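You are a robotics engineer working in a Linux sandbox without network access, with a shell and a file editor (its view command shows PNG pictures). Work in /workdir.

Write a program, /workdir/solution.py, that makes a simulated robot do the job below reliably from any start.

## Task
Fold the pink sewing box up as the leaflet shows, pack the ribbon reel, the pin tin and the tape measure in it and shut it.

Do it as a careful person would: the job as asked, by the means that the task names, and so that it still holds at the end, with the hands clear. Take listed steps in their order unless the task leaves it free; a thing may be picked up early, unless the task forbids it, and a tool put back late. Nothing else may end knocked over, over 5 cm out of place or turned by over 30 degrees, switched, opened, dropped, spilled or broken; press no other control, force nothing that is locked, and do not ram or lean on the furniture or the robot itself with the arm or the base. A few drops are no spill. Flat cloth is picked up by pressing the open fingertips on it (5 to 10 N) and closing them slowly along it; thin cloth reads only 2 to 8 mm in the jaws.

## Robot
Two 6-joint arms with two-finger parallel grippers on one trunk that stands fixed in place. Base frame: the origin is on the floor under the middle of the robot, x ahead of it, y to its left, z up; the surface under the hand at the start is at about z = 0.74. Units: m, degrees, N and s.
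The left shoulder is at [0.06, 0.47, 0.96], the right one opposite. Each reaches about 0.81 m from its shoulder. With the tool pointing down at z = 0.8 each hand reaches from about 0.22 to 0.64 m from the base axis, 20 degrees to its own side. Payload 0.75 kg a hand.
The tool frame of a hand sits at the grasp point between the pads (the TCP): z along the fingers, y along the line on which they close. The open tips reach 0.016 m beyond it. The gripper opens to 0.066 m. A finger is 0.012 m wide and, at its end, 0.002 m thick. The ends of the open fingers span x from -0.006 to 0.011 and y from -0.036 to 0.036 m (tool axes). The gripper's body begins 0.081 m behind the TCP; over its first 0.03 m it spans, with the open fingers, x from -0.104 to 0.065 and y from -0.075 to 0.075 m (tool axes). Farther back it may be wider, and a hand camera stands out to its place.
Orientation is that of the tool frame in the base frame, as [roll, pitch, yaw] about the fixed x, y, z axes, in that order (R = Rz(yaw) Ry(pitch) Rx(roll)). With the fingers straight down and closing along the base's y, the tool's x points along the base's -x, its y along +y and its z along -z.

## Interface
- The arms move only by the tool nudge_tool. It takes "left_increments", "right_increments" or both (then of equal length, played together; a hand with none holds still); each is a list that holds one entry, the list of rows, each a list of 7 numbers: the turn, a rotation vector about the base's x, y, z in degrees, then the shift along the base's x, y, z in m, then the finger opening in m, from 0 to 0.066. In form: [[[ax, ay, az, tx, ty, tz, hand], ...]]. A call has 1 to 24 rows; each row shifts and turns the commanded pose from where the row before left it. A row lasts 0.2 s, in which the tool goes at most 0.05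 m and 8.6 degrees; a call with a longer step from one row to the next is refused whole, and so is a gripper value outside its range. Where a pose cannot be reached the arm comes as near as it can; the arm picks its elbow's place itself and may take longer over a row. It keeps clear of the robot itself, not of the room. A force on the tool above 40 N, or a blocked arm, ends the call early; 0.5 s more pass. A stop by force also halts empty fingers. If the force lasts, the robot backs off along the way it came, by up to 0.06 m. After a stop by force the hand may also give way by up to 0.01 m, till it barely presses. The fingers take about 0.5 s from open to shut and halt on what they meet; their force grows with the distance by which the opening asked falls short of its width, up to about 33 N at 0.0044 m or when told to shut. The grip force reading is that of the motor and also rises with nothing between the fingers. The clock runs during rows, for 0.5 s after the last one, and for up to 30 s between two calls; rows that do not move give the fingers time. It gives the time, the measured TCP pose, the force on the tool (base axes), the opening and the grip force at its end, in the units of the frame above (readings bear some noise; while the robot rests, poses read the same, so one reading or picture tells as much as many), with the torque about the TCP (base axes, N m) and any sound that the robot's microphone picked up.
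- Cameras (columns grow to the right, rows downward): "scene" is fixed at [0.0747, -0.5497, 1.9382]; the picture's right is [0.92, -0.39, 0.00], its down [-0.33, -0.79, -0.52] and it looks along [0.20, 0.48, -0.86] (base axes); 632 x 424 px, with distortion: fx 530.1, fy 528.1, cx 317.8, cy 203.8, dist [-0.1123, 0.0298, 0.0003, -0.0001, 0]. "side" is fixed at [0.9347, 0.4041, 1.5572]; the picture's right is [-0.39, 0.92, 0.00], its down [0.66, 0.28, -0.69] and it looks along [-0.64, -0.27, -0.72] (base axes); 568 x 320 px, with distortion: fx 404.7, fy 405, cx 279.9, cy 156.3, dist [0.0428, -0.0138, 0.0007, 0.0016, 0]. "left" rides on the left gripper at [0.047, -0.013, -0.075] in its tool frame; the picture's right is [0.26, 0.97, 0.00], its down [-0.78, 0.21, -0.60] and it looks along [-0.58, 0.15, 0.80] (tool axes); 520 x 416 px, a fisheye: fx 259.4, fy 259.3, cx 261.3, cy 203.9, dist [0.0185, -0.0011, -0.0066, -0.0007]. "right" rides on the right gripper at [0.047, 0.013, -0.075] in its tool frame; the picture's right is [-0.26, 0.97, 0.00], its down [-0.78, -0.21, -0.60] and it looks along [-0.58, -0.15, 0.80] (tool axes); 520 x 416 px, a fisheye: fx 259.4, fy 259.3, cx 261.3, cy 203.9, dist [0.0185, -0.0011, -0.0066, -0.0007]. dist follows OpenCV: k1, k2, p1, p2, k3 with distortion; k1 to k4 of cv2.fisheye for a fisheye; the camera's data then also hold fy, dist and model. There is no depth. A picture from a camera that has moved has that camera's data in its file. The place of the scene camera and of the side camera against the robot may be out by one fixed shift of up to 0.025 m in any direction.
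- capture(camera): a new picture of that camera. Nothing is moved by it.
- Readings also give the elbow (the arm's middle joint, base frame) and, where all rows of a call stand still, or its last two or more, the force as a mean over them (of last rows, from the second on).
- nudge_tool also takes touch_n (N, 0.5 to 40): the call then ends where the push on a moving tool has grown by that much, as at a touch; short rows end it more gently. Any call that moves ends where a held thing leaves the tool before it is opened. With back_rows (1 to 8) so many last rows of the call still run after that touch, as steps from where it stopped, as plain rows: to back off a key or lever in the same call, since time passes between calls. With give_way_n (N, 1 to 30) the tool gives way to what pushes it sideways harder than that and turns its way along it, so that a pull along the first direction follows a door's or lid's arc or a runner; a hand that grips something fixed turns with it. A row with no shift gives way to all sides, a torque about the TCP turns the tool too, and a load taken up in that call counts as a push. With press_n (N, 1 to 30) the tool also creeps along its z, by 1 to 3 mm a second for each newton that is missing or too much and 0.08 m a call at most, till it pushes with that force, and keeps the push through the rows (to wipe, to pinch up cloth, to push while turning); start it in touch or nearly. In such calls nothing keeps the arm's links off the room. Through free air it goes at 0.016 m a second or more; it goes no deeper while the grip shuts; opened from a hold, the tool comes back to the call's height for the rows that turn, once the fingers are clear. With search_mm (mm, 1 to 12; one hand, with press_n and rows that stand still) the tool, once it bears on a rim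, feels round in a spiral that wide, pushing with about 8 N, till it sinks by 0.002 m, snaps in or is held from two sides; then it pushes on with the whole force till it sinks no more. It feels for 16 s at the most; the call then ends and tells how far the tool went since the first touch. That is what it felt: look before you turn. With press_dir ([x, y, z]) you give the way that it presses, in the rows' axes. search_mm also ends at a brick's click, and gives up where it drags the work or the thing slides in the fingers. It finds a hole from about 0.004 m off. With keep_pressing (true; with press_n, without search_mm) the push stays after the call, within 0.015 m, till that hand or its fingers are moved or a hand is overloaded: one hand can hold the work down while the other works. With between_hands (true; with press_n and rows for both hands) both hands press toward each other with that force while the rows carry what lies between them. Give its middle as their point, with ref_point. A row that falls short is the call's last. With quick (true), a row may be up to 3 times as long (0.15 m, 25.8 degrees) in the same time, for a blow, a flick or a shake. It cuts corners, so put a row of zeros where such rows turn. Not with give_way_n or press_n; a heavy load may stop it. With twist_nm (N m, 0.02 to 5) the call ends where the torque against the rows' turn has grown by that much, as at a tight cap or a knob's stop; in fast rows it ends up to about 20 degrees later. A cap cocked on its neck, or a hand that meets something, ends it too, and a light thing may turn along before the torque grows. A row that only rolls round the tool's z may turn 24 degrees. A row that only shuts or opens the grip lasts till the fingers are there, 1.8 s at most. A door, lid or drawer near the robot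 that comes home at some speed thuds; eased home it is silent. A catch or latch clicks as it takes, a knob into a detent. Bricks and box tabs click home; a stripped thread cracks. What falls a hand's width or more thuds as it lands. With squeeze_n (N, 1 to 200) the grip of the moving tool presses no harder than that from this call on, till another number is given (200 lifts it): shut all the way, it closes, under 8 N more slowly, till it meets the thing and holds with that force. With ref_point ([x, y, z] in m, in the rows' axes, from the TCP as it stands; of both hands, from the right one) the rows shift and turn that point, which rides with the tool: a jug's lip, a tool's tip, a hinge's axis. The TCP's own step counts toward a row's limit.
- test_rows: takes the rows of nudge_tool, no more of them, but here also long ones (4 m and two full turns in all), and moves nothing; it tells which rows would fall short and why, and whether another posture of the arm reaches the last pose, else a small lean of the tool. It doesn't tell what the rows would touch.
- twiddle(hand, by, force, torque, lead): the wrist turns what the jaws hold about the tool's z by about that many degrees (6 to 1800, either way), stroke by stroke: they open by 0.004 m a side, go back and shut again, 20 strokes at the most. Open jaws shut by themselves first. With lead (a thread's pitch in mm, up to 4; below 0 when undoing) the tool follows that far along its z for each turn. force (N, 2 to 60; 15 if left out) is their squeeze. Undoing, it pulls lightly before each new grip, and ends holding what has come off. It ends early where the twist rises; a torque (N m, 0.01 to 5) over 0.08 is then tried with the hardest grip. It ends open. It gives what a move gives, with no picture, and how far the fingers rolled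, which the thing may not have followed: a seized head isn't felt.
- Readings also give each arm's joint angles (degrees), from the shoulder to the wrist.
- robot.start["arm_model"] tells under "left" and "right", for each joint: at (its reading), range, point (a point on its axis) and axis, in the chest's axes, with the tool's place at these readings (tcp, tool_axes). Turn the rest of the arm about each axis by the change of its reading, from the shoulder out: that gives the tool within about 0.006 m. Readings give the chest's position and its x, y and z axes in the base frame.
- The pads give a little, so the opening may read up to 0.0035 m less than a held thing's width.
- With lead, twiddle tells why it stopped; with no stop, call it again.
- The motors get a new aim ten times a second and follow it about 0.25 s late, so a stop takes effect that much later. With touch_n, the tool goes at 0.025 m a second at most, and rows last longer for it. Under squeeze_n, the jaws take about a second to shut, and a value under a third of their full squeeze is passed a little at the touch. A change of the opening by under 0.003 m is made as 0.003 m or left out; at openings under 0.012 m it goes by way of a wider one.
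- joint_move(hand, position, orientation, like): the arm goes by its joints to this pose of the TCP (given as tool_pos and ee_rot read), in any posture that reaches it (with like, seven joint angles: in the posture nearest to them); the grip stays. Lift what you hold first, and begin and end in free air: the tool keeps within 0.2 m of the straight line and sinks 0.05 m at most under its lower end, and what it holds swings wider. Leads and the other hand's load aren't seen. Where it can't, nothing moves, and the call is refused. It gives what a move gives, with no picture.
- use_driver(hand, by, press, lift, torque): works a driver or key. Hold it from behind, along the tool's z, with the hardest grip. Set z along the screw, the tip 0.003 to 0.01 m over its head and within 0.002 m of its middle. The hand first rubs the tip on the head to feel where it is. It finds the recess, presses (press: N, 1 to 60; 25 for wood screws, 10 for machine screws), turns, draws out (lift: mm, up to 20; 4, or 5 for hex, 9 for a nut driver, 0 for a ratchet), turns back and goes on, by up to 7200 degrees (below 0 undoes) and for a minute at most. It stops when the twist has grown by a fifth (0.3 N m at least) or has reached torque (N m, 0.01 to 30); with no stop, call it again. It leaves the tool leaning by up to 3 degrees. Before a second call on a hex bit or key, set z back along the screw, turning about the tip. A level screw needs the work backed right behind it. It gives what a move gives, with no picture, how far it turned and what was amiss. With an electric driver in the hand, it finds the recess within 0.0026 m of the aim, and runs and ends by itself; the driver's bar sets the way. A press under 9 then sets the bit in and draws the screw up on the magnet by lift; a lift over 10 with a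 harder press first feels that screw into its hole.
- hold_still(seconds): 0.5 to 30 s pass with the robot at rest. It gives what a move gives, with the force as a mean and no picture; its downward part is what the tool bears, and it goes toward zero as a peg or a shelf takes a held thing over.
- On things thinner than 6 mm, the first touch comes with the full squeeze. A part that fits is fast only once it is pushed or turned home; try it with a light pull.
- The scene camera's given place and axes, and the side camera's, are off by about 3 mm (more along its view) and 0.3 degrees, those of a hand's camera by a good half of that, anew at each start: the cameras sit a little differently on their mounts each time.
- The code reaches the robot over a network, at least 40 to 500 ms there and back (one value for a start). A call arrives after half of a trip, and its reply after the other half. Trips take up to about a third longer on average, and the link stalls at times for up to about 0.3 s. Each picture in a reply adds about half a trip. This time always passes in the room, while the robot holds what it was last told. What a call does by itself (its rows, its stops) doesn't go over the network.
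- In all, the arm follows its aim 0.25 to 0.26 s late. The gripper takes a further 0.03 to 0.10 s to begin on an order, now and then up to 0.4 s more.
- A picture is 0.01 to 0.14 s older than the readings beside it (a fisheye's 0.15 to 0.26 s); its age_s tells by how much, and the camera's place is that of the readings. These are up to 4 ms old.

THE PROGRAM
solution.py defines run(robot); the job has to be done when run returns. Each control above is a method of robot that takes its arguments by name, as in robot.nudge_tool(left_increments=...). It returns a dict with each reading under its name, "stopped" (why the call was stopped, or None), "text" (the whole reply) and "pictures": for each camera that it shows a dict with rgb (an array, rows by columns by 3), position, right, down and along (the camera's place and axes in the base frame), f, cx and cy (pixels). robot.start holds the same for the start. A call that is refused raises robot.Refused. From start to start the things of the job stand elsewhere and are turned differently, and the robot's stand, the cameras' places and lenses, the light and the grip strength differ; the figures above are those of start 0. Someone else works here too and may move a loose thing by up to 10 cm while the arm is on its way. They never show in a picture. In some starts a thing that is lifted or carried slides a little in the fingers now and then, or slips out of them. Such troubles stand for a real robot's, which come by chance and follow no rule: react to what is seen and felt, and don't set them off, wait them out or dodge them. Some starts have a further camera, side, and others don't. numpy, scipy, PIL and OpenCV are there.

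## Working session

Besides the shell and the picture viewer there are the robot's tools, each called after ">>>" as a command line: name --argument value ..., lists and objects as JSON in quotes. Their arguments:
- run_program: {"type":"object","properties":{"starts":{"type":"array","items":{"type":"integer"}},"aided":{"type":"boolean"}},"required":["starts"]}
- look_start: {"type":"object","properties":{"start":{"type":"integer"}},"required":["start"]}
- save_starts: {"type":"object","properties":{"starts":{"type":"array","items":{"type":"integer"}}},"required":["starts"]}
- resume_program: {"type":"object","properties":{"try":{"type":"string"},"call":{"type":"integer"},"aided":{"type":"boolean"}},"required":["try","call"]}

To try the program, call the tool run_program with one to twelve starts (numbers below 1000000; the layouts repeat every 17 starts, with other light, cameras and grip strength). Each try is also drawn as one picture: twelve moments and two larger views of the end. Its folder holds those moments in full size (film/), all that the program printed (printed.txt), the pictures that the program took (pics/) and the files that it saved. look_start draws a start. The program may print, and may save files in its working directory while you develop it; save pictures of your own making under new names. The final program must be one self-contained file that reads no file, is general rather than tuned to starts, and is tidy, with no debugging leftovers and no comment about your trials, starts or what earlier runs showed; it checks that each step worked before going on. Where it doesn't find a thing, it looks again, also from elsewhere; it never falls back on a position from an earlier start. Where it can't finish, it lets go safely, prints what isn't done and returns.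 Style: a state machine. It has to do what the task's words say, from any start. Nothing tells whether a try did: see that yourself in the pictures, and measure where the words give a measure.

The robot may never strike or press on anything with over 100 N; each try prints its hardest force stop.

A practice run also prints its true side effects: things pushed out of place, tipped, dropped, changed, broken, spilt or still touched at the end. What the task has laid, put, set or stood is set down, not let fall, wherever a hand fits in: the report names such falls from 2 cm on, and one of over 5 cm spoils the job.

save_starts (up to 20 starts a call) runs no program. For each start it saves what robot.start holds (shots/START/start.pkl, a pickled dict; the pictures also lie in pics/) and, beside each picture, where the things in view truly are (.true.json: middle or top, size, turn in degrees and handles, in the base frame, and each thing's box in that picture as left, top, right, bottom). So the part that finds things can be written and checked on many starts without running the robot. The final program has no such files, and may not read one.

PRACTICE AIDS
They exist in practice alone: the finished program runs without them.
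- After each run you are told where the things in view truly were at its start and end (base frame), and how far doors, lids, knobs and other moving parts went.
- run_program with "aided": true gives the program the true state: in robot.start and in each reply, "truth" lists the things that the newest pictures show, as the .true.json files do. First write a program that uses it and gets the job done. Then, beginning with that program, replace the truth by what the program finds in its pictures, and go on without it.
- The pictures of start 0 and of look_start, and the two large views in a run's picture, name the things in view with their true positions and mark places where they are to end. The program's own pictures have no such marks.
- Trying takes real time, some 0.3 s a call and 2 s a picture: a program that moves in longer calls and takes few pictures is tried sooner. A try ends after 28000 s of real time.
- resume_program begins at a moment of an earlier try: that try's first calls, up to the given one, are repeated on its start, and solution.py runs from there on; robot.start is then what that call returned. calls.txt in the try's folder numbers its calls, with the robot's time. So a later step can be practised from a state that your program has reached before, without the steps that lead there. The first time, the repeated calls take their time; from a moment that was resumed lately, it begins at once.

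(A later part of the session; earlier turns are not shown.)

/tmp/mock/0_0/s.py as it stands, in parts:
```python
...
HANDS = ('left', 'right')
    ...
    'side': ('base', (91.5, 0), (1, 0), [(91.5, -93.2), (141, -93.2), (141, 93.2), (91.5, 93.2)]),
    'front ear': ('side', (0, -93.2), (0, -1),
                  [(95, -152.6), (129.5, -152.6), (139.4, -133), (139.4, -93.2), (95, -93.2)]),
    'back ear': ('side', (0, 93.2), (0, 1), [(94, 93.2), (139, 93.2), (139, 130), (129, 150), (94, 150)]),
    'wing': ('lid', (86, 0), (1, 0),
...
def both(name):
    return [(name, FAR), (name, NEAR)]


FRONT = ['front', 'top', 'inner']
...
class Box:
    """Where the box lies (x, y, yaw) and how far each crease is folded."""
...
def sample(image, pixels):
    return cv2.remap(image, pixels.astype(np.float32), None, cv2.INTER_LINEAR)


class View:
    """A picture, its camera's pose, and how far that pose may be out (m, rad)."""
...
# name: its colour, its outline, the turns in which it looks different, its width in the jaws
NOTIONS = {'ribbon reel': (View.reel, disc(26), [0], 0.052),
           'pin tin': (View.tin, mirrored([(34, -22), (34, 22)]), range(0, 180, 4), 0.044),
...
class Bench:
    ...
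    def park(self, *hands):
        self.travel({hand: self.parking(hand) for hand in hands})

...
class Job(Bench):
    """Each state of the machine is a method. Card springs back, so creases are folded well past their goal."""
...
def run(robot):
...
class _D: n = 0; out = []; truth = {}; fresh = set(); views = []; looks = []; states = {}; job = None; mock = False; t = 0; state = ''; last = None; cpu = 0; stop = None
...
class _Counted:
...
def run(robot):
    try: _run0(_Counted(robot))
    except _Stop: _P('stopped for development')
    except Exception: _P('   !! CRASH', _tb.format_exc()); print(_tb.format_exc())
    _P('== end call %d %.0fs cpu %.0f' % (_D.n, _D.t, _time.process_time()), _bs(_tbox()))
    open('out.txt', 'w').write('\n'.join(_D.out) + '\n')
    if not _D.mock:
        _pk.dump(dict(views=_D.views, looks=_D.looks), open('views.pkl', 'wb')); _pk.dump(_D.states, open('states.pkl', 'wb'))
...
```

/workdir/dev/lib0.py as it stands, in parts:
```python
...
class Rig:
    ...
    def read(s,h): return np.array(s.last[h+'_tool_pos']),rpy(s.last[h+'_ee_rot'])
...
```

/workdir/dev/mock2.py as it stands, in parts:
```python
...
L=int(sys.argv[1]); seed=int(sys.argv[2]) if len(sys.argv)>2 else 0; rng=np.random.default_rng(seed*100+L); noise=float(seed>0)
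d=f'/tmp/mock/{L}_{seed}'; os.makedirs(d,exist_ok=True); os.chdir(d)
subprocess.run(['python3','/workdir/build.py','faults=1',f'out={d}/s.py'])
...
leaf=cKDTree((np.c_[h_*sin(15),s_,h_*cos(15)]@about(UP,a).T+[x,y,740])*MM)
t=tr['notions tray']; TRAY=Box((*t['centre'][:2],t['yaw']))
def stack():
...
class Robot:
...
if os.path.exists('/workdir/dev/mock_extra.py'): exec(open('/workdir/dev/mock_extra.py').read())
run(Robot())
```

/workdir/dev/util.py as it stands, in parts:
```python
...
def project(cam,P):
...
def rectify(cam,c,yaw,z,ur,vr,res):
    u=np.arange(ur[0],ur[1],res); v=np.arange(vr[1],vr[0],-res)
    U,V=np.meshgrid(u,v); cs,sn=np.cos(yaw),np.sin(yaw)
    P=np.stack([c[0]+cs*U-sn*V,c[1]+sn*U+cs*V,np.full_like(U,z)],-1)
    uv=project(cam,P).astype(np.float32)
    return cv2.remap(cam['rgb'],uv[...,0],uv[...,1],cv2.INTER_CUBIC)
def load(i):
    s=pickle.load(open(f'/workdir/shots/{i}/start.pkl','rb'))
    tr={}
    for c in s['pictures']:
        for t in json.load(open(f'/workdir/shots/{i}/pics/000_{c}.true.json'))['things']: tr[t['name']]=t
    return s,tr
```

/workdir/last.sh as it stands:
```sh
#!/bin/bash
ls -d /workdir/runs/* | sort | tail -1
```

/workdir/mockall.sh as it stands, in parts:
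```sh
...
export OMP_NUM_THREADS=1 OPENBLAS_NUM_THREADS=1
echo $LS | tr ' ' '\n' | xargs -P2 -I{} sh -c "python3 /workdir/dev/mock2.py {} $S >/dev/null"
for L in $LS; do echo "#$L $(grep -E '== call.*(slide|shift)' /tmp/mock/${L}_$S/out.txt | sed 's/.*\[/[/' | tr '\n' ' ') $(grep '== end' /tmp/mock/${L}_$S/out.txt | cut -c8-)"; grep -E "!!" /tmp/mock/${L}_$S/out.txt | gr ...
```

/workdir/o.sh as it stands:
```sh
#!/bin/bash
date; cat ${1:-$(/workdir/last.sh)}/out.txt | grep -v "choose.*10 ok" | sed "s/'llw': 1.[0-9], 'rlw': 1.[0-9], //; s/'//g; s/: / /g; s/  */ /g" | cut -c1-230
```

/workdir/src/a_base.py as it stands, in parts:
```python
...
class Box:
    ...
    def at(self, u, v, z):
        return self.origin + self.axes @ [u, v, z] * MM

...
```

```bash
cd /workdir && ./o.sh runs/036_start15 | sed -n 1,60p | cut -c1-200; grep -n "def wing" -A32 dev/steps2.py | cut -c1-260
```

```text
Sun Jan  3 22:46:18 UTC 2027
== call 271 wing 1
pinched [114.9 237.3 143.3] err [ 0.9 -0.1 1.1] 0.002 30.4 [ 4. -2. 0.] {ls 88.9, lfe 89.7, fw 90.1, wt 81.9, lbe 93.7, iw 98.7, bw 38.7, rs 89.7, rfe 89.7, ld 8.3, llw 1.3, lf 1.4, rbe 87.0} [0.397, 
130 [ 70. 222.4 158.1] err [2. 0.7 1.4] 0.002 30.2 [11. -4. 0.] {ls 88.9, lfe 89.7, fw 90.1, wt 81.9, lbe 93.7, iw 98.7, bw 40.1, rs 89.7, rfe 89.7, ld 7.6, llw 1.3, lf 1.4, rlw 129.4, rbe 87.0} [0.39
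140 [ 66.3 225.7 156. ] err [1.8 1.3 1.6] 0.002 30.2 [10. -4. -0.] {ls 88.9, lfe 89.7, fw 90.1, wt 81.9, lbe 93.7, iw 98.7, bw 40.1, rs 89.7, rfe 89.7, ld 7.2, llw 1.3, lf -11.5, rlw 138.7, rbe 87.0} 
146 [ 64.5 228.7 153.4] err [1.7 2.7 0.6] 0.002 29.7 [12. -3. -2.] {ls 88.9, lfe 89.7, fw 90.1, wt 81.9, lbe 93.7, iw 98.7, bw 39.1, rs 89.7, rfe 89.7, ld 6.8, llw 1.3, lf -22.7, rlw 144.0, rbe 87.0} 
152 [ 64.3 231.6 151. ] err [ 3. 3.8 -0. ] 0.0023 30.4 [11. -2. -1.] {ls 88.9, lfe 89.7, fw 90.1, wt 81.9, lbe 93.7, iw 98.7, bw 40.9, rs 89.7, rfe 89.7, ld 4.2, llw 1.3, lf -25.0, rlw 146.9, rbe 87.0
held [ 64.3 231.6 151. ] err [ 3. 3.8 -0. ] 0.0023 30.4 [11. -2. -1.] {ls 88.9, lfe 89.7, fw 90.2, wt 81.9, lbe 93.7, iw 98.7, bw 41.7, rs 89.7, rfe 89.7, ld 4.1, llw 1.3, lf -24.6, rlw 147.0, rbe 87.
 see wing1 {ls 88.9, lfe 89.7, fw 90.2, wt 81.9, lbe 93.7, iw 98.7, bw 37.6, rs 89.7, rfe 89.7, ld 8.1, llw 1.3, lf -7.6, rlw 87.4, rbe 87.0} [0.396, 0.066, 0.741] 8.0 0
== call 286 wing -1
pinched [-135.2 260.3 160.9] err [-21.2 19.8 21.9] 0.0 23.1 [-1. -3. 1.] {ls 88.9, lfe 89.7, fw 90.2, wt 81.9, lbe 93.7, iw 98.7, bw 37.6, rs 89.7, rfe 89.7, ld 8.1, llw 1.3, lf -7.6, rlw 87.4, rbe 87
FAULT pinch
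90:def wing(g,k,top=151):
91-    g.mark(f'wing {k}'); h='left'; n=('wing',k)
92-    def grip(psi,flip,th,back=0,**kw):
93-        d=np.array([-k*np.sin(rad(psi)),-np.cos(rad(psi)),0]); return on_panel(g,n,{n:th},k*114-back*d[0],296-back*d[1],0,d,flip,**kw)
94-    psi,f=choose(g,h,[(abs(psi-36)*0.3,psi,f) for psi in range(0,37,6) for f in (1,-1)],lambda psi,f:[key(grip(psi,f,0,35),0.05),key(grip(psi,f,0),0.05)]+[key(grip(36,f,th),0.01) for th in (55,90,120,top)],holder(g),tag='wing',skip=LID)
95-    arrive(g,h,grip(psi,f,0,35),0.05); g.go(left=[grip(psi,f,0)],step=0.015); g.move(left=[dict(g=0,n=3)],still=2); say(g,h,'pinched'); need(g,g.last['left_opening']>0.001,'pinch')
96-    g.move(left=[grip(psi,f,th) for th in (20,40,60,80)],turn=7)
97-    if psi<36:
98-        g.go(left=[grip(psi,f,100),grip(psi,f,80),grip(psi,f,55),dict(g=0.022,n=2),grip(36,f,55)],turn=7); say(g,h,'regrip'); g.move(left=[dict(g=0,n=3)],still=2); say(g,h,'pinched'); need(g,g.last['left_opening']>0.001,'pinch')
99-    o=36,f
100-    g.move(left=[grip(*o,th) for th in (90,110,130)]+[grip(*o,th,n=3) for th in (140,146,top)],turn=7); say(g,h,top)
101-    g.r.hold_still(seconds=5); g.snap('scene','twisted'); say(g,h,'held')
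102-    g.move(left=[grip(*o,th) for th in np.linspace(top,88,5)]+[dict(g=0.02,n=3),grip(*o,88,40)],turn=8); g.ang[n]=88; see(g,'wing1')
103-def flap(g,top=122):
104-    g.mark('flap'); h='left'; b0=g.ang['back']; l0=g.ang['lid']; f0=g.ang.get('flap',0); d=[0,-1,0]
105-    def grip(u,flip,low,th,back=0,f=None,**kw):
106-        f=max(th,0)/top if f is None else f; return on_panel(g,'flap',{'flap':th,'back':b0+(low-b0)*f,'lid':l0+3*f},u,354+back,0,d,flip,**kw)
107-    o=choose(g,h,[(abs(low-22)*0.1+(f>0),0,f,low) for low in range(10,40,4) for f in (1,-1)],lambda *o:[key(grip(*o,th),0.01) for th in (f0,40,80,top)]+[key(grip(*o,f0,35),0.05)],holder(g),tag='flap',skip=LID)
108-    arrive(g,h,grip(*o,f0,35),0.05); g.go(left=[grip(*o,f0)],step=0.015); g.move(left=[dict(g=0,n=3)],still=2); say(g,h,'pinched'); need(g,g.last['left_opening']>0.001,'pinch')
109-    g.move(left=[grip(*o,th) for th in np.linspace(0,top,9)]+[dict(n=15)],turn=7); say(g,h,'twisted'); g.snap('scene','twisted')
110-    g.move(left=[grip(*o,98,0,0.5),grip(*o,72,0,0),dict(g=0.02,n=3),grip(*o,72,35,0)],turn=8); see(g,'flap1',flap=70)
111-def shut(g,N=14,top=66):
112-    g.mark('shut'); b0,l0=g.ang['back'],g.ang['lid']; V=g.B[:,1]; dz=g.dz['right']; need(g,b0+l0>25,'lid low')
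113-    def tilted(out,t): return rv(rad(out)*np.cross(Z,V))@g.O(t,180,0)
114-    def push(u,out,t,a,**k):
115-        b=min(a-l0,90); A={'back':b,'lid':a-b}; o=rad(out-23)
116-        p=spot('lid',A,u,329,0)+25*np.array([0,-np.sin(o),-np.cos(o)]) if a<113-out else spot('lid',A,u,146.2+np.interp(a,[100,150],[158,100]),0)
117-        return dict(at(g.W(*p)+0.002*V,tilted(out,t),0,6*(t>0)),**k)
118-    def poses(*o): return [key(push(*o,a),0) for a in (b0+l0-8,90,120,90+top)]
119-    o=choose(g,'left',[(abs(out-42)*0.2+abs(t-15)*0.05+abs(u)*0.03,u,out,t) for u in (0,20,40) for out in (36,42,48) for t in range(0,41,5)],poses,tag='push',skip=LID)
120-    def stop(u,out,t): return at(g.W(u,-92.5,53+dz),tilted(-out,t),0,6*(t>0))
121-    so=choose(g,'right',[(abs(out-48)*0.2+abs(t-10)*0.03+abs(u)*0.03,u,out,t) for u in (0,-20) for out in (44,48,52) for t in range(0,41,5)],lambda *o:[key(stop(*o),0)],poses(*o)[2:],tag='stop',skip=('front','top','inner',('fear',1),('fear',-1))); w=stop(*
122-    arrive(g,'right',dict(w,p=w['p']+0.012*Z),0); g.move(right=[dict(w,step=0.004),dict(F=-N*Z,n=2)],still=1); say(g,'right','stop')
```

```bash
cd /workdir && python3 - <<'E'
import sys; sys.path.insert(0,'dev')
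from util import *
ims=[]
for i in (16,6,14,3,11,10,12,7,1,0):
    s,tr=load(i)
    im=rectify(s['pictures']['side'],(0,0),0,0.74,(0.0,0.9),(-0.5,0.75),0.003)
    for x in (0.1,0.2,0.3,0.4): cv2.line(im,(int(x/0.003),0),(int(x/0.003),12),(255,255,0),1); cv2.line(im,(int(x/0.003),244),(int(x/0.003),256),(255,255,0),1)
    cv2.putText(im,str(i),(200,20),0,0.6,(255,255,0),2); ims.append(im)
cv2.imwrite('v/a.png',np.vstack([np.hstack(ims[:5]),np.hstack(ims[5:])])[...,::-1])
E
```

```text
(no output)
```

View /workdir/v/a.png

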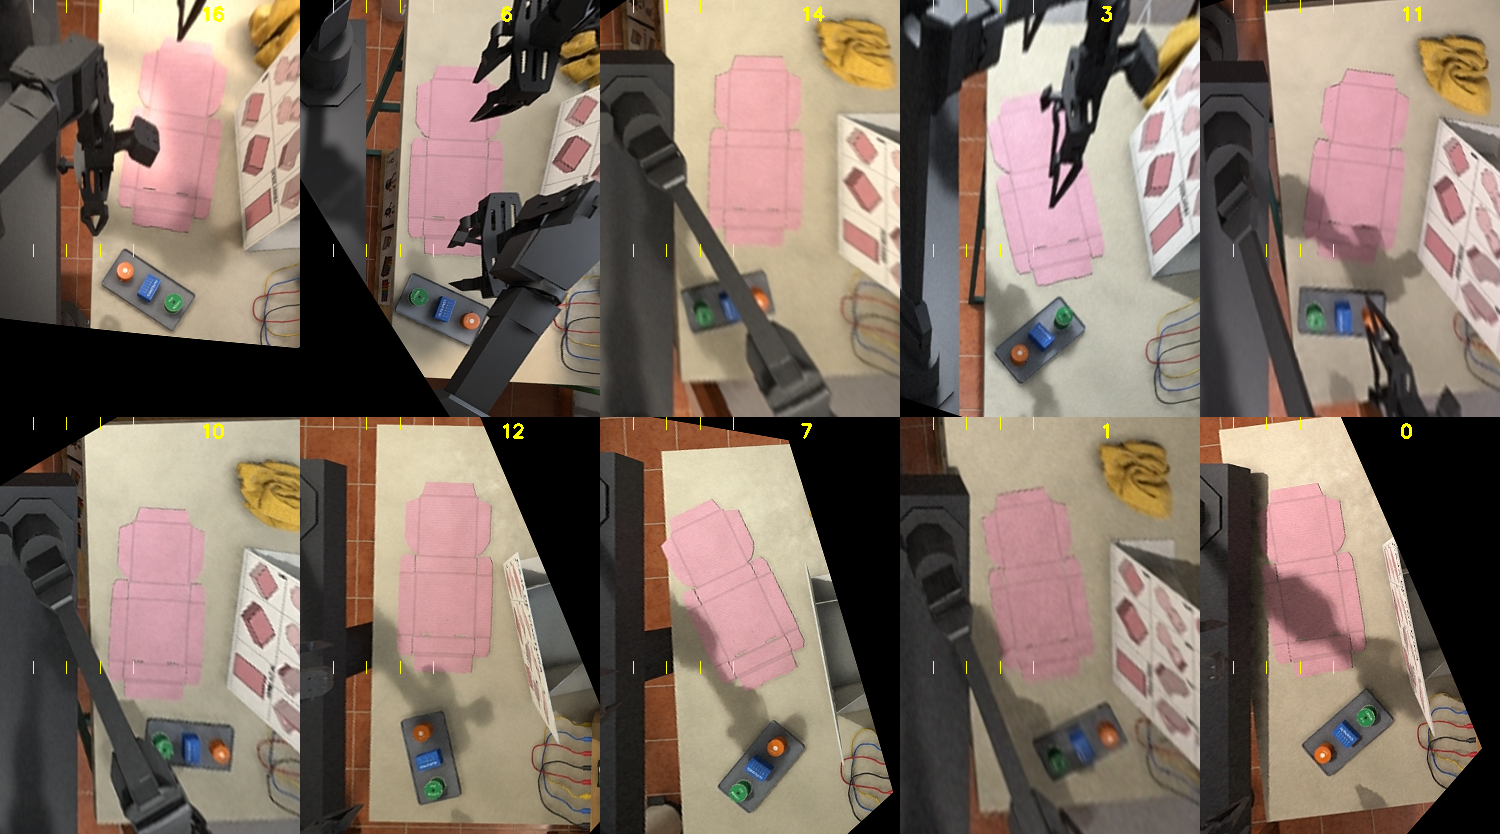

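```bash
cd /workdir && cat > dev/fmap.py <<'E'
import sys
X=float(sys.argv[1]); ONLY=sys.argv[2:] ; sys.argv=['x','15']
src=open('/workdir/dev/mock2.py').read().replace("run(Robot())","").replace("/tmp/mock/{L}_{seed}","/tmp/mock/map{X}")
exec(src)
leaf=cKDTree([[9,9,9]]); TRAY=Box((9,9,0))
S=dict.fromkeys(both('side'),85); BE=dict.fromkeys(both('back ear'),88); FE=dict.fromkeys(both('front ear'),80); W={**S,**BE,**FE,**dict.fromkeys(FRONT,90)}; U={**W,'back':39,'lid':8}; WG=dict.fromkeys(both('wing'),86)
STEPS=[('cr-',('crease',-1),{}),('cr+',('crease',1),{}),('s+',('side',1),{}),('s-',('side',-1),{('side',1):85}),('be',('ears','back ear'),S),('fe',('ears','front ear'),{**S,**BE}),('sq+',('square',1),{**S,**BE,**FE}),('fr',('front',),{**S,**BE,**FE}),('kn',('knee',),{**S,**BE,**FE,'front':46,'top':7}),('wr',('wrap',),{**S,**BE,**FE,'front':28,'top':50}),('ba',('back',),W),('w+',('wing',1),U),('w-',('wing',-1),U),('fl',('flap',),{**U,**WG}),('pk',('pack','ribbon reel'),{**U,**WG,'flap':70}),('sh',('shut',),{**U,**WG,'flap':70})]
if ONLY: STEPS=[s for s in STEPS if s[0] in ONLY]
print('x',X,'         ',''.join('%-8s'%s[0] for s in STEPS))
for y in (0.04,0.08,0.12,0.16):
  for yaw in (-20,-10,0,10,20,30):
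    row=''
    for nm,state,ang in STEPS:
        _D.out=[]; job=Job(_Counted(Robot())); job.box=Box((X,y,yaw),ang); job.home=job.box.place; job.notions={'ribbon reel':np.array([0.45,-0.35,0])}; job.tray=np.array([[0.45,-0.35,0.749]]); job.park(*HANDS)
        try: getattr(job,state[0])(*state[1:])
        except Fault as e: row+='%-8s'%'X'; continue
        m=[re.search(r'\] (-?\d+) (\w+) cpu',l) for l in _D.out if 'choose' in l and 'vantage' not in l]; m=min((int(x[1]),x[2]) for x in m)
        row+='%-8s'%((('.' if m[0]>=8 else '%d%s'%(m[0],m[1][:3]))+'!'*any('WARN' in l for l in _D.out)))
    print('y %.2f yaw %3d '%(y,yaw),row,flush=True)
E
export OMP_NUM_THREADS=1 OPENBLAS_NUM_THREADS=1; time (for x in 0.37 0.40 0.43 0.46; do echo $x; done | xargs -P2 -I{} sh -c "python3 dev/fmap.py {} > /tmp/map{}.txt 2>&1"); cat /tmp/map0.*.txt | sed 's/ *$//'
```

```text
x 0.37           cr-     cr+     s+      s-      be      fe      sq+     fr      kn      wr      ba      w+      w-      fl      pk      sh
y 0.04 yaw -20  X       X       X       X       .       5han    6rea    .       6rea    0str    .       X       .!      .       .       .!
y 0.04 yaw -10  X       .       .       X       7thi    0han    .       .       2rea    2han    .       X       .!      .       .       .
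y 0.04 yaw   0  X       .       .       X       .       .       .       .       X       5thi    .       0str    .!      .       .       .
y 0.04 yaw  10  .       .       .       .       .       .       .       .       X       6han    .       -1str!  .       .       .       .
y 0.04 yaw  20  .       .       .       .       .       3thi!   .       .       X       4han    .       .       .       .       .       .
y 0.04 yaw  30  .       .       .       .       -2sta!  .       .       .       X       7thi    7rol!   .       .       .       .       6str
y 0.08 yaw -20  X       .       .       X       .       4thi    .       .       .       5rol!   .       X       .!      .       .       .!
y 0.08 yaw -10  X       .       .       X       .       4thi    .       .       .       2han    .       3rea    .!      .       .       .
y 0.08 yaw   0  X       .       .       X       .       7han    .       .       6thi    1str    .       4str    .!      .       .       .
y 0.08 yaw  10  .       .       .       .       .       7han    .       .       X       6han    .       X       .       .       .       .
y 0.08 yaw  20  .       .       .       .       .       .       .       .       X       4thi    .       .       .       .       .       .
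y 0.08 yaw  30  .       .       .       .       -2sta!  1sho!   .       .       X       5han    6rol!   .       .       .       .       5str
y 0.12 yaw -20  X       .       .       X       .       7thi    .       .       .       1rea!   5rea    X       5rea!   5rea    .       X
y 0.12 yaw -10  X       .       .       X       .       7han    .       .       .       .!      .       .       .!      .       2thi    X
y 0.12 yaw   0  X       .       .       X       .       .       .       .       .       .       .       .       .!      .       3rea    X
y 0.12 yaw  10  .       .       .       .       6thi    .       .       .       .       .       .       -4str   .!      .       -2thi   X
y 0.12 yaw  20  .       .       .       .       .       3str    .       .       X       6han    .       3str    X       .       -2thi   .
y 0.12 yaw  30  .       .       .       .       -2sta!  X       .       .       X       7han    5rol!   .       .       .       4rea    .
y 0.16 yaw -20  X       -2sho!  .       X       .       7sta    .       .       .       X       X       X       X       X       0thi    X
y 0.16 yaw -10  X       5sho    .       X       .       .       .       5han    .       X       X       X       X       X       -1thi   X
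y 0.16 yaw   0  X       .       .       X       .       .       .       7han    .       4rea!   .       .       .!      .       -2rea   X
y 0.16 yaw  10  .       .       .       .       7thi    6rea    .       .       .       -4rol!  .       6str    .!      .       -2thi   X
y 0.16 yaw  20  .       .       .       .       7thi    X       .       .       .       7str    .       -3str   X       .       -1thi   .
y 0.16 yaw  30  .       .       .       .       0sta!   X       .       .       6rea    7thi    3rol!   .       .       .       -2thi   .
x 0.4           cr-     cr+     s+      s-      be      fe      sq+     fr      kn      wr      ba      w+      w-      fl      pk      sh
y 0.04 yaw -20  .       X       X       .       .       4thi    X       .       2rea    4thi    .       X       .!      .       .       .
y 0.04 yaw -10  .       5sho    5sho    .       7thi    5thi    6thi    .       -3rea   3han    .       X       .!      .       .       .
y 0.04 yaw   0  .       .       .       .       .       6han    .       .       X       5han    .       4str    .!      .       .       .
y 0.04 yaw  10  .       .       .       .       .       .       .       .       X       6han    .       -2str   .       .       .       .
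y 0.04 yaw  20  .       .       .       .       .       .       .       .       X       4thi    .       .       .       .       .       .
y 0.04 yaw  30  .       .       .       .       .       .!      .       .       X       6thi    .!      .       .       .       .       .
y 0.08 yaw -20  .       X       X       .       .       4thi    2rea    .       .       .!      .       X       .!      .       .       .!
y 0.08 yaw -10  .       .       .       .       7thi    7han    .       .       7str    4str    .       X       .!      .       4thi    .
y 0.08 yaw   0  .       .       .       .       .       .       .       .       0rea    2han    .       .       .!      .       5rea    X
y 0.08 yaw  10  .       .       .       .       .       .       .       .       X       4han    .       X       .       .       1thi    X
y 0.08 yaw  20  .       .       .       .       .       6rea    .       .       X       6thi    .       7str    .       .       4thi    .
y 0.08 yaw  30  .       .       .       .       7thi    X       .       .       X       .       .!      .       .       .       .       .
y 0.12 yaw -20  -4rea!  0rea    0rea    3sta    .       .       .       .       .       X       X       X       X       X       4thi    X
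y 0.12 yaw -10  .       .       .       .       .       .       .       .       .       .!      .       X       .!      .       3thi!   X
y 0.12 yaw   0  .       .       .       .       .       .       .       .       .       2str    .       .       .!      .       -2thi   X
y 0.12 yaw  10  .       .       .       .       .       .       .       .       5rea    6str    .       -2str   .!      .       -1thi   .
y 0.12 yaw  20  .       .       .       .       .       -3str!  .       .       X       .       .       -2str   3elb    .       -1thi   .
y 0.12 yaw  30  .       .       .       .       0han    X       .       .       X       .       .!      .       .       .       -2thi   .
y 0.16 yaw -20  -2sta!  X       .       -2sta!  .       .       .       .       .       X       X       X       X       X       -2thi   X
y 0.16 yaw -10  .       3str    .       .       .       .       .       .       .       X       X       X       X       X       -1thi   X
y 0.16 yaw   0  .       .       .       .       .       .       .       .       .       -1tab!  6thi    6thi    6thi!   6thi    -2thi   X
y 0.16 yaw  10  .       .       .       .       5han    -1str!  .       .       .       -4rol!  .       6rol    .!      .       -3thi   .!
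y 0.16 yaw  20  .       .       .       .       1thi!   X       .       6han    .       -1str   .       X       1elb!   .       -3thi   .!
y 0.16 yaw  30  .       .       .       .       1thi    X       .       .       X       7rea    .       .       7elb    .       X       .
x 0.43           cr-     cr+     s+      s-      be      fe      sq+     fr      kn      wr      ba      w+      w-      fl      pk      sh
y 0.04 yaw -20  .       X       X       .       .       3thi    X       .       3thi    4thi    .       X       .!      .       .       .
y 0.04 yaw -10  .       X       X       .       .       .       X       .       X       5thi    .       X       .!      .       .       .
y 0.04 yaw   0  .       .       .       .       7thi    6han    .       .       X       6han    .       X       .!      .       .       .
y 0.04 yaw  10  .       .       .       .       .       .       .       .       X       4han    .       -1str   5elb    .       .       .
y 0.04 yaw  20  .       .       .       .       7thi    .!      .       .       X       5thi    .       .       .       .       .       .
y 0.04 yaw  30  .       .       .       .       7thi    X       .       .       X       6han    .!      .       .       .       .       .
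y 0.08 yaw -20  .       X       X       .       .       6han    X       7han    .       7thi!   .       X       .!      .       3thi    X
y 0.08 yaw -10  .       X       X       .       .       .       6rea    .       6thi    4rea    .       X       .!      .       7thi    X
y 0.08 yaw   0  .       .       .       .       .       6han    .       .       X       6han    .       -4rea   .!      .       1thi    X
y 0.08 yaw  10  .       .       .       .       .       .       .       .       X       4han    .       -3str   .!      .       3thi    .
y 0.08 yaw  20  .       .       .       .       7thi    X       .       .       X       .       .       4str    .       .       4thi    .
y 0.08 yaw  30  .       .       .       .       6han    X       .       .       X       6han    .       .       .       .       3thi    .
y 0.12 yaw -20  .       X       X       .       .       .       X       .       .       X       X       X       X       X       0thi    X
y 0.12 yaw -10  .       -2sho!  .       .       .       .       .       .       .       3tab!   .       X       .!      .       -1thi   X
y 0.12 yaw   0  .       .       .       .       .       .       .       .       7rea    0thi!   .       4rea    .!      .       -1rea   X
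y 0.12 yaw  10  .       .       .       .       7thi    3rea!   .       .       -3rea   2rea    .       1str    .!      .       0thi    .
y 0.12 yaw  20  .       .       .       .       2han    X       .       .       X       7han    .       -4str   .       .       -2thi   .
y 0.12 yaw  30  .       .       .       .       1thi!   X       .       .       X       .       .       .       .       .       -3thi   .
y 0.16 yaw -20  .       X       X       .       .       .       .       .       .       X       X       X       X       X       -2rea   X
y 0.16 yaw -10  .       -2sho!  .       .       .       .       .       .       .       X       X       X       X       X       -2thi   X
y 0.16 yaw   0  .       .       .       .       7sho    4str    .       .       .       X       -1rea   -1rea   -1rea!  -1rea   -3sho   .!
y 0.16 yaw  10  .       .       .       .       3thi    X       .       .       .       X       .       4rol    .!      .       X       .!
y 0.16 yaw  20  .       .       .       .       -1han   X       .       .       2rea    X       .       X       .!      .       X       .!
y 0.16 yaw  30  .       .       .       6rea    -2thi!  X       .       .       X       5rea    .       7str    3elb    .       X       .!
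x 0.46           cr-     cr+     s+      s-      be      fe      sq+     fr      kn      wr      ba      w+      w-      fl      pk      sh
y 0.04 yaw -20  .       X       X       .       .       6thi    X       7han    -2rea   3thi    .       X       X       -1rea   5thi    .
y 0.04 yaw -10  .       X       X       .       .       .       X       .       X       5han    .       X       .!      .       6rea    X
y 0.04 yaw   0  .       X       X       .       .       7han    X       .       X       6han    .       X       .!      .       5thi    X
y 0.04 yaw  10  .       .       .       .       .       .       .       .       X       3thi    .       2str    .       .       6rea    .
y 0.04 yaw  20  .       .       .       .       .       X       .       .       X       5han    .       .       .       .       7thi    .
y 0.04 yaw  30  .       .       .       .       6thi    X       .       .       X       6han    .!      .       .       .       .       .
y 0.08 yaw -20  .       X       X       .       .       .       X       .       .       5rea!   .       X       0rea!   -2rea   0thi    X
y 0.08 yaw -10  .       X       X       .       .       .       X       .       2thi    2rol!   .       X       .!      .       0rea    X
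y 0.08 yaw   0  .       6sho    6sho    .       7thi    .       6thi    .       X       6rea    .       X       .!      .       -2thi   X
y 0.08 yaw  10  .       .       .       .       .       4str!   .       .       X       6han    .       1str    .!      .       -1thi   .
y 0.08 yaw  20  .       .       .       .       .       X       .       .       X       .       .       2str    .       .       -2thi   .
y 0.08 yaw  30  .       .       .       .       5han    X       .       .       X       .       .       .       .       .       -1thi   .
y 0.12 yaw -20  .       X       X       .       .       .       X       .       .       X       X       X       X       X       -2thi   X
y 0.12 yaw -10  .       X       X       .       .       .       X       .       .       X       1rea    X       1rea!   1rea    -2thi   X
y 0.12 yaw   0  .       3sho    .       .       .       3str    .       .       5rea    -1tab!  .       X       .!      .       -3thi   X
y 0.12 yaw  10  .       .       .       .       3rea    X       .       .       X       -3rea   .       4str    .!      .       -3thi   .
y 0.12 yaw  20  .       .       .       .       3han    X       .       .       X       .       .       -4str!  .       .       -3sho   .
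y 0.12 yaw  30  .       .       .       .       -2rea!  X       .       .       X       .       .       .       .       .       X       .
y 0.16 yaw -20  .       X       X       .       .       .       X       -2rea   .       X       X       X       X       X       X       X
y 0.16 yaw -10  .       X       X       .       7thi    3str    6thi    .       .       X       X       X       X       X       X       X
y 0.16 yaw   0  .       X       .       .       -1han   X       .       6rea    .       X       X       X       X       X       X       X
y 0.16 yaw  10  .       .       .       .       -2thi!  X       .       7han    7thi    X       6thi    6thi    6thi!   6thi    X       .!
y 0.16 yaw  20  .       .       .       .       -2sho!  X       .       .       X       X       .       X       .!      .       X       .!
y 0.16 yaw  30  .       .       .       X       -1sho!  X       .       .       X       2rea    .       4str    3elb    .       X       .!
real	2m45.999s
user	5m25.569s
sys	0m0.255s
```

```bash
cd /workdir && cat > /tmp/t.py <<'E'
exec(open('/workdir/dev/vt.py').read())
sys.path.insert(0,'/workdir/dev')
from util import load
ims=[]
for i in list(range(17))+list(range(102,119)):
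    s,tr=load(i); t=tr['notions tray']; T=Box((*t['centre'][:2],t['yaw'])); o=''
    for c in ('scene','side','right'):
        v=View(s['pictures'][c]); P=np.array([T.at(u,w,4) for u in (-48,48) for w in range(-110,111,10)]); Q=np.array([T.at(u,w,0) for u in (-95,95) for w in range(-110,111,10)])
        f=lambda im,P: np.median(sample(im,v.project(P)[None]))
        o+=' | %s r%.2f b%.2f L%3.0f  out r%.2f b%.2f L%3.0f'%(c[:2],f(v.red,P),f(v.blue,P),f(v.light,P),f(v.red,Q),f(v.blue,Q),f(v.light,Q))
    print('%3d'%i,o.replace('0.','.'))
E
python3 /tmp/t.py
```

```text
  0  | sc r-.07 b.17 L 82  out r-.02 b.07 L101 | si r-.07 b.18 L100  out r.00 b-.01 L183 | ri r-.06 b.14 L107  out r-.00 b.01 L177
  1  | sc r-.06 b.06 L 82  out r.02 b-.13 L142 | si r-.03 b.01 L 78  out r.04 b-.13 L133 | ri r-.07 b.19 L 75  out r.00 b-.01 L136
  2  | sc r-.06 b.11 L 91  out r.02 b-.07 L185 | si r-.03 b.09 L 95  out r.04 b-.09 L187 | ri r-.05 b.11 L103  out r.00 b.00 L161
  3  | sc r-.08 b.17 L 81  out r.00 b-.01 L142 | si r-.06 b.11 L 95  out r-.00 b-.00 L189 | ri r-.08 b.18 L 83  out r.00 b-.00 L152
  4  | sc r-.06 b.15 L 75  out r.00 b-.01 L162 | si r.00 b.00 L 53  out r.00 b.00 L 65 | ri r-.08 b.17 L 71  out r.00 b.00 L119
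  5  | sc r-.01 b.02 L132  out r.06 b-.15 L205 | si r-.05 b.14 L125  out r.01 b-.04 L200 | ri r-.06 b.16 L123  out r.01 b-.02 L190
  6  | sc r-.04 b.08 L 84  out r-.00 b-.02 L158 | si r-.05 b.07 L105  out r-.00 b-.05 L117 | ri r-.08 b.17 L108  out r-.00 b-.02 L199
  7  | sc r-.01 b.14 L106  out r-.00 b.00 L172 | si r-.08 b.17 L 99  out r.00 b-.02 L171 | ri r-.08 b.18 L 89  out r-.00 b.00 L173
  8  | sc r-.03 b.06 L113  out r.04 b-.13 L165 | si r-.03 b.03 L108  out r.02 b-.07 L125 | ri r-.06 b.15 L101  out r-.00 b.00 L163
  9  | sc r.02 b-.09 L136  out r.02 b-.09 L124 | si r.03 b-.10 L143  out r.03 b-.08 L118 | ri r-.04 b.07 L 87  out r.03 b-.12 L188
 10  | sc r-.08 b.16 L105  out r-.00 b.01 L172 | si r-.08 b.16 L 99  out r-.00 b-.00 L161 | ri r-.09 b.20 L 96  out r-.01 b.00 L151
 11  | sc r-.08 b.17 L 95  out r-.00 b.01 L156 | si r-.08 b.16 L106  out r-.01 b.01 L178 | ri r-.02 b.06 L115  out r-.00 b-.00 L161
 12  | sc r-.03 b.08 L 98  out r.03 b-.08 L176 | si r-.06 b.13 L 86  out r.00 b-.02 L164 | ri r-.07 b.17 L106  out r.00 b-.01 L176
 13  | sc r-.06 b.10 L119  out r.01 b-.07 L197 | si r-.04 b.10 L 77  out r.01 b-.02 L107 | ri r-.06 b.14 L128  out r.01 b-.02 L193
 14  | sc r-.05 b.12 L 88  out r-.00 b.01 L150 | si r.01 b-.02 L 84  out r.04 b-.08 L117 | ri r-.06 b.17 L100  out r.00 b-.01 L140
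 15  | sc r-.08 b.18 L 66  out r.00 b-.00 L132 | si r-.07 b.14 L 74  out r.00 b.00 L113 | ri r-.08 b.17 L 79  out r-.00 b.01 L142
 16  | sc r-.05 b.09 L105  out r.01 b-.07 L169 | si r-.06 b.12 L132  out r.00 b-.03 L196 | ri r-.07 b.17 L156  out r.00 b.02 L231
102  | sc r-.07 b.18 L 99  out r-.00 b.00 L176 | si r-.08 b.17 L 87  out r-.00 b.00 L134 | ri r-.02 b.02 L166  out r-.01 b.05 L156
103  | sc r-.09 b.17 L141  out r-.02 b.03 L154 | si r-.08 b.17 L111  out r-.00 b-.00 L174 | ri r-.10 b.19 L135  out r-.01 b.01 L204
104  | sc r-.07 b.17 L112  out r.00 b-.01 L182 | si r-.06 b.11 L144  out r.01 b-.05 L227 | ri r-.05 b.13 L148  out r-.01 b-.00 L240
105  | sc r-.07 b.16 L121  out r-.00 b-.00 L199 | si r-.08 b.15 L116  out r-.00 b-.00 L178 | ri r-.07 b.17 L124  out r.00 b-.00 L189
106  | sc r-.07 b.16 L 74  out r.01 b-.03 L152 | si r-.06 b.15 L 65  out r-.02 b.09 L 65 | ri r-.07 b.17 L 56  out r.00 b.00 L 86
107  | sc r-.07 b.15 L108  out r-.00 b-.01 L198 | si r.02 b-.05 L 99  out r.05 b-.14 L165 | ri r-.06 b.16 L 55  out r.00 b.00 L114
108  | sc r-.08 b.16 L 77  out r-.00 b-.00 L118 | si r-.07 b.16 L 53  out r-.01 b.04 L 83 | ri r-.08 b.18 L 88  out r.00 b-.01 L138
109  | sc r-.01 b.10 L114  out r.03 b-.09 L181 | si r.03 b-.06 L131  out r.06 b-.17 L176 | ri r-.01 b.10 L139  out r.03 b-.05 L174
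110  | sc r-.01 b-.03 L119  out r.01 b-.10 L171 | si r-.07 b.15 L106  out r-.00 b.00 L174 | ri r-.03 b.06 L127  out r.00 b.00 L135
111  | sc r-.02 b.03 L 90  out r.03 b-.12 L141 | si r-.08 b.17 L 90  out r-.00 b-.01 L152 | ri r-.08 b.19 L 93  out r-.00 b-.00 L166
112  | sc r-.08 b.15 L135  out r-.01 b-.02 L223 | si r-.07 b.13 L192  out r-.01 b-.02 L245 | ri r-.08 b.16 L173  out r-.01 b.00 L239
113  | sc r-.05 b.06 L103  out r.03 b-.10 L173 | si r-.05 b.12 L 79  out r-.00 b.02 L103 | ri r-.02 b.03 L133  out r.00 b.00 L190
114  | sc r-.06 b.15 L102  out r-.00 b-.01 L175 | si r-.08 b.17 L 93  out r.00 b-.01 L159 | ri r-.07 b.18 L 96  out r.00 b-.00 L170
115  | sc r-.03 b.05 L106  out r.04 b-.11 L180 | si r-.07 b.17 L120  out r-.00 b.00 L218 | ri r-.08 b.17 L 99  out r-.00 b.00 L169
116  | sc r.01 b.10 L125  out r.08 b-.09 L202 | si r-.03 b.13 L118  out r.06 b-.08 L208 | ri r-.01 b.09 L132  out r.05 b-.07 L218
117  | sc r-.08 b.14 L105  out r.01 b-.03 L178 | si r-.09 b.20 L 96  out r-.01 b.01 L172 | ri r-.07 b.15 L 88  out r-.01 b.00 L151
118  | sc r-.06 b.16 L126  out r.01 b-.00 L195 | si r-.01 b.02 L120  out r.05 b-.12 L204 | ri r-.08 b.17 L134  out r-.00 b-.00 L211
```

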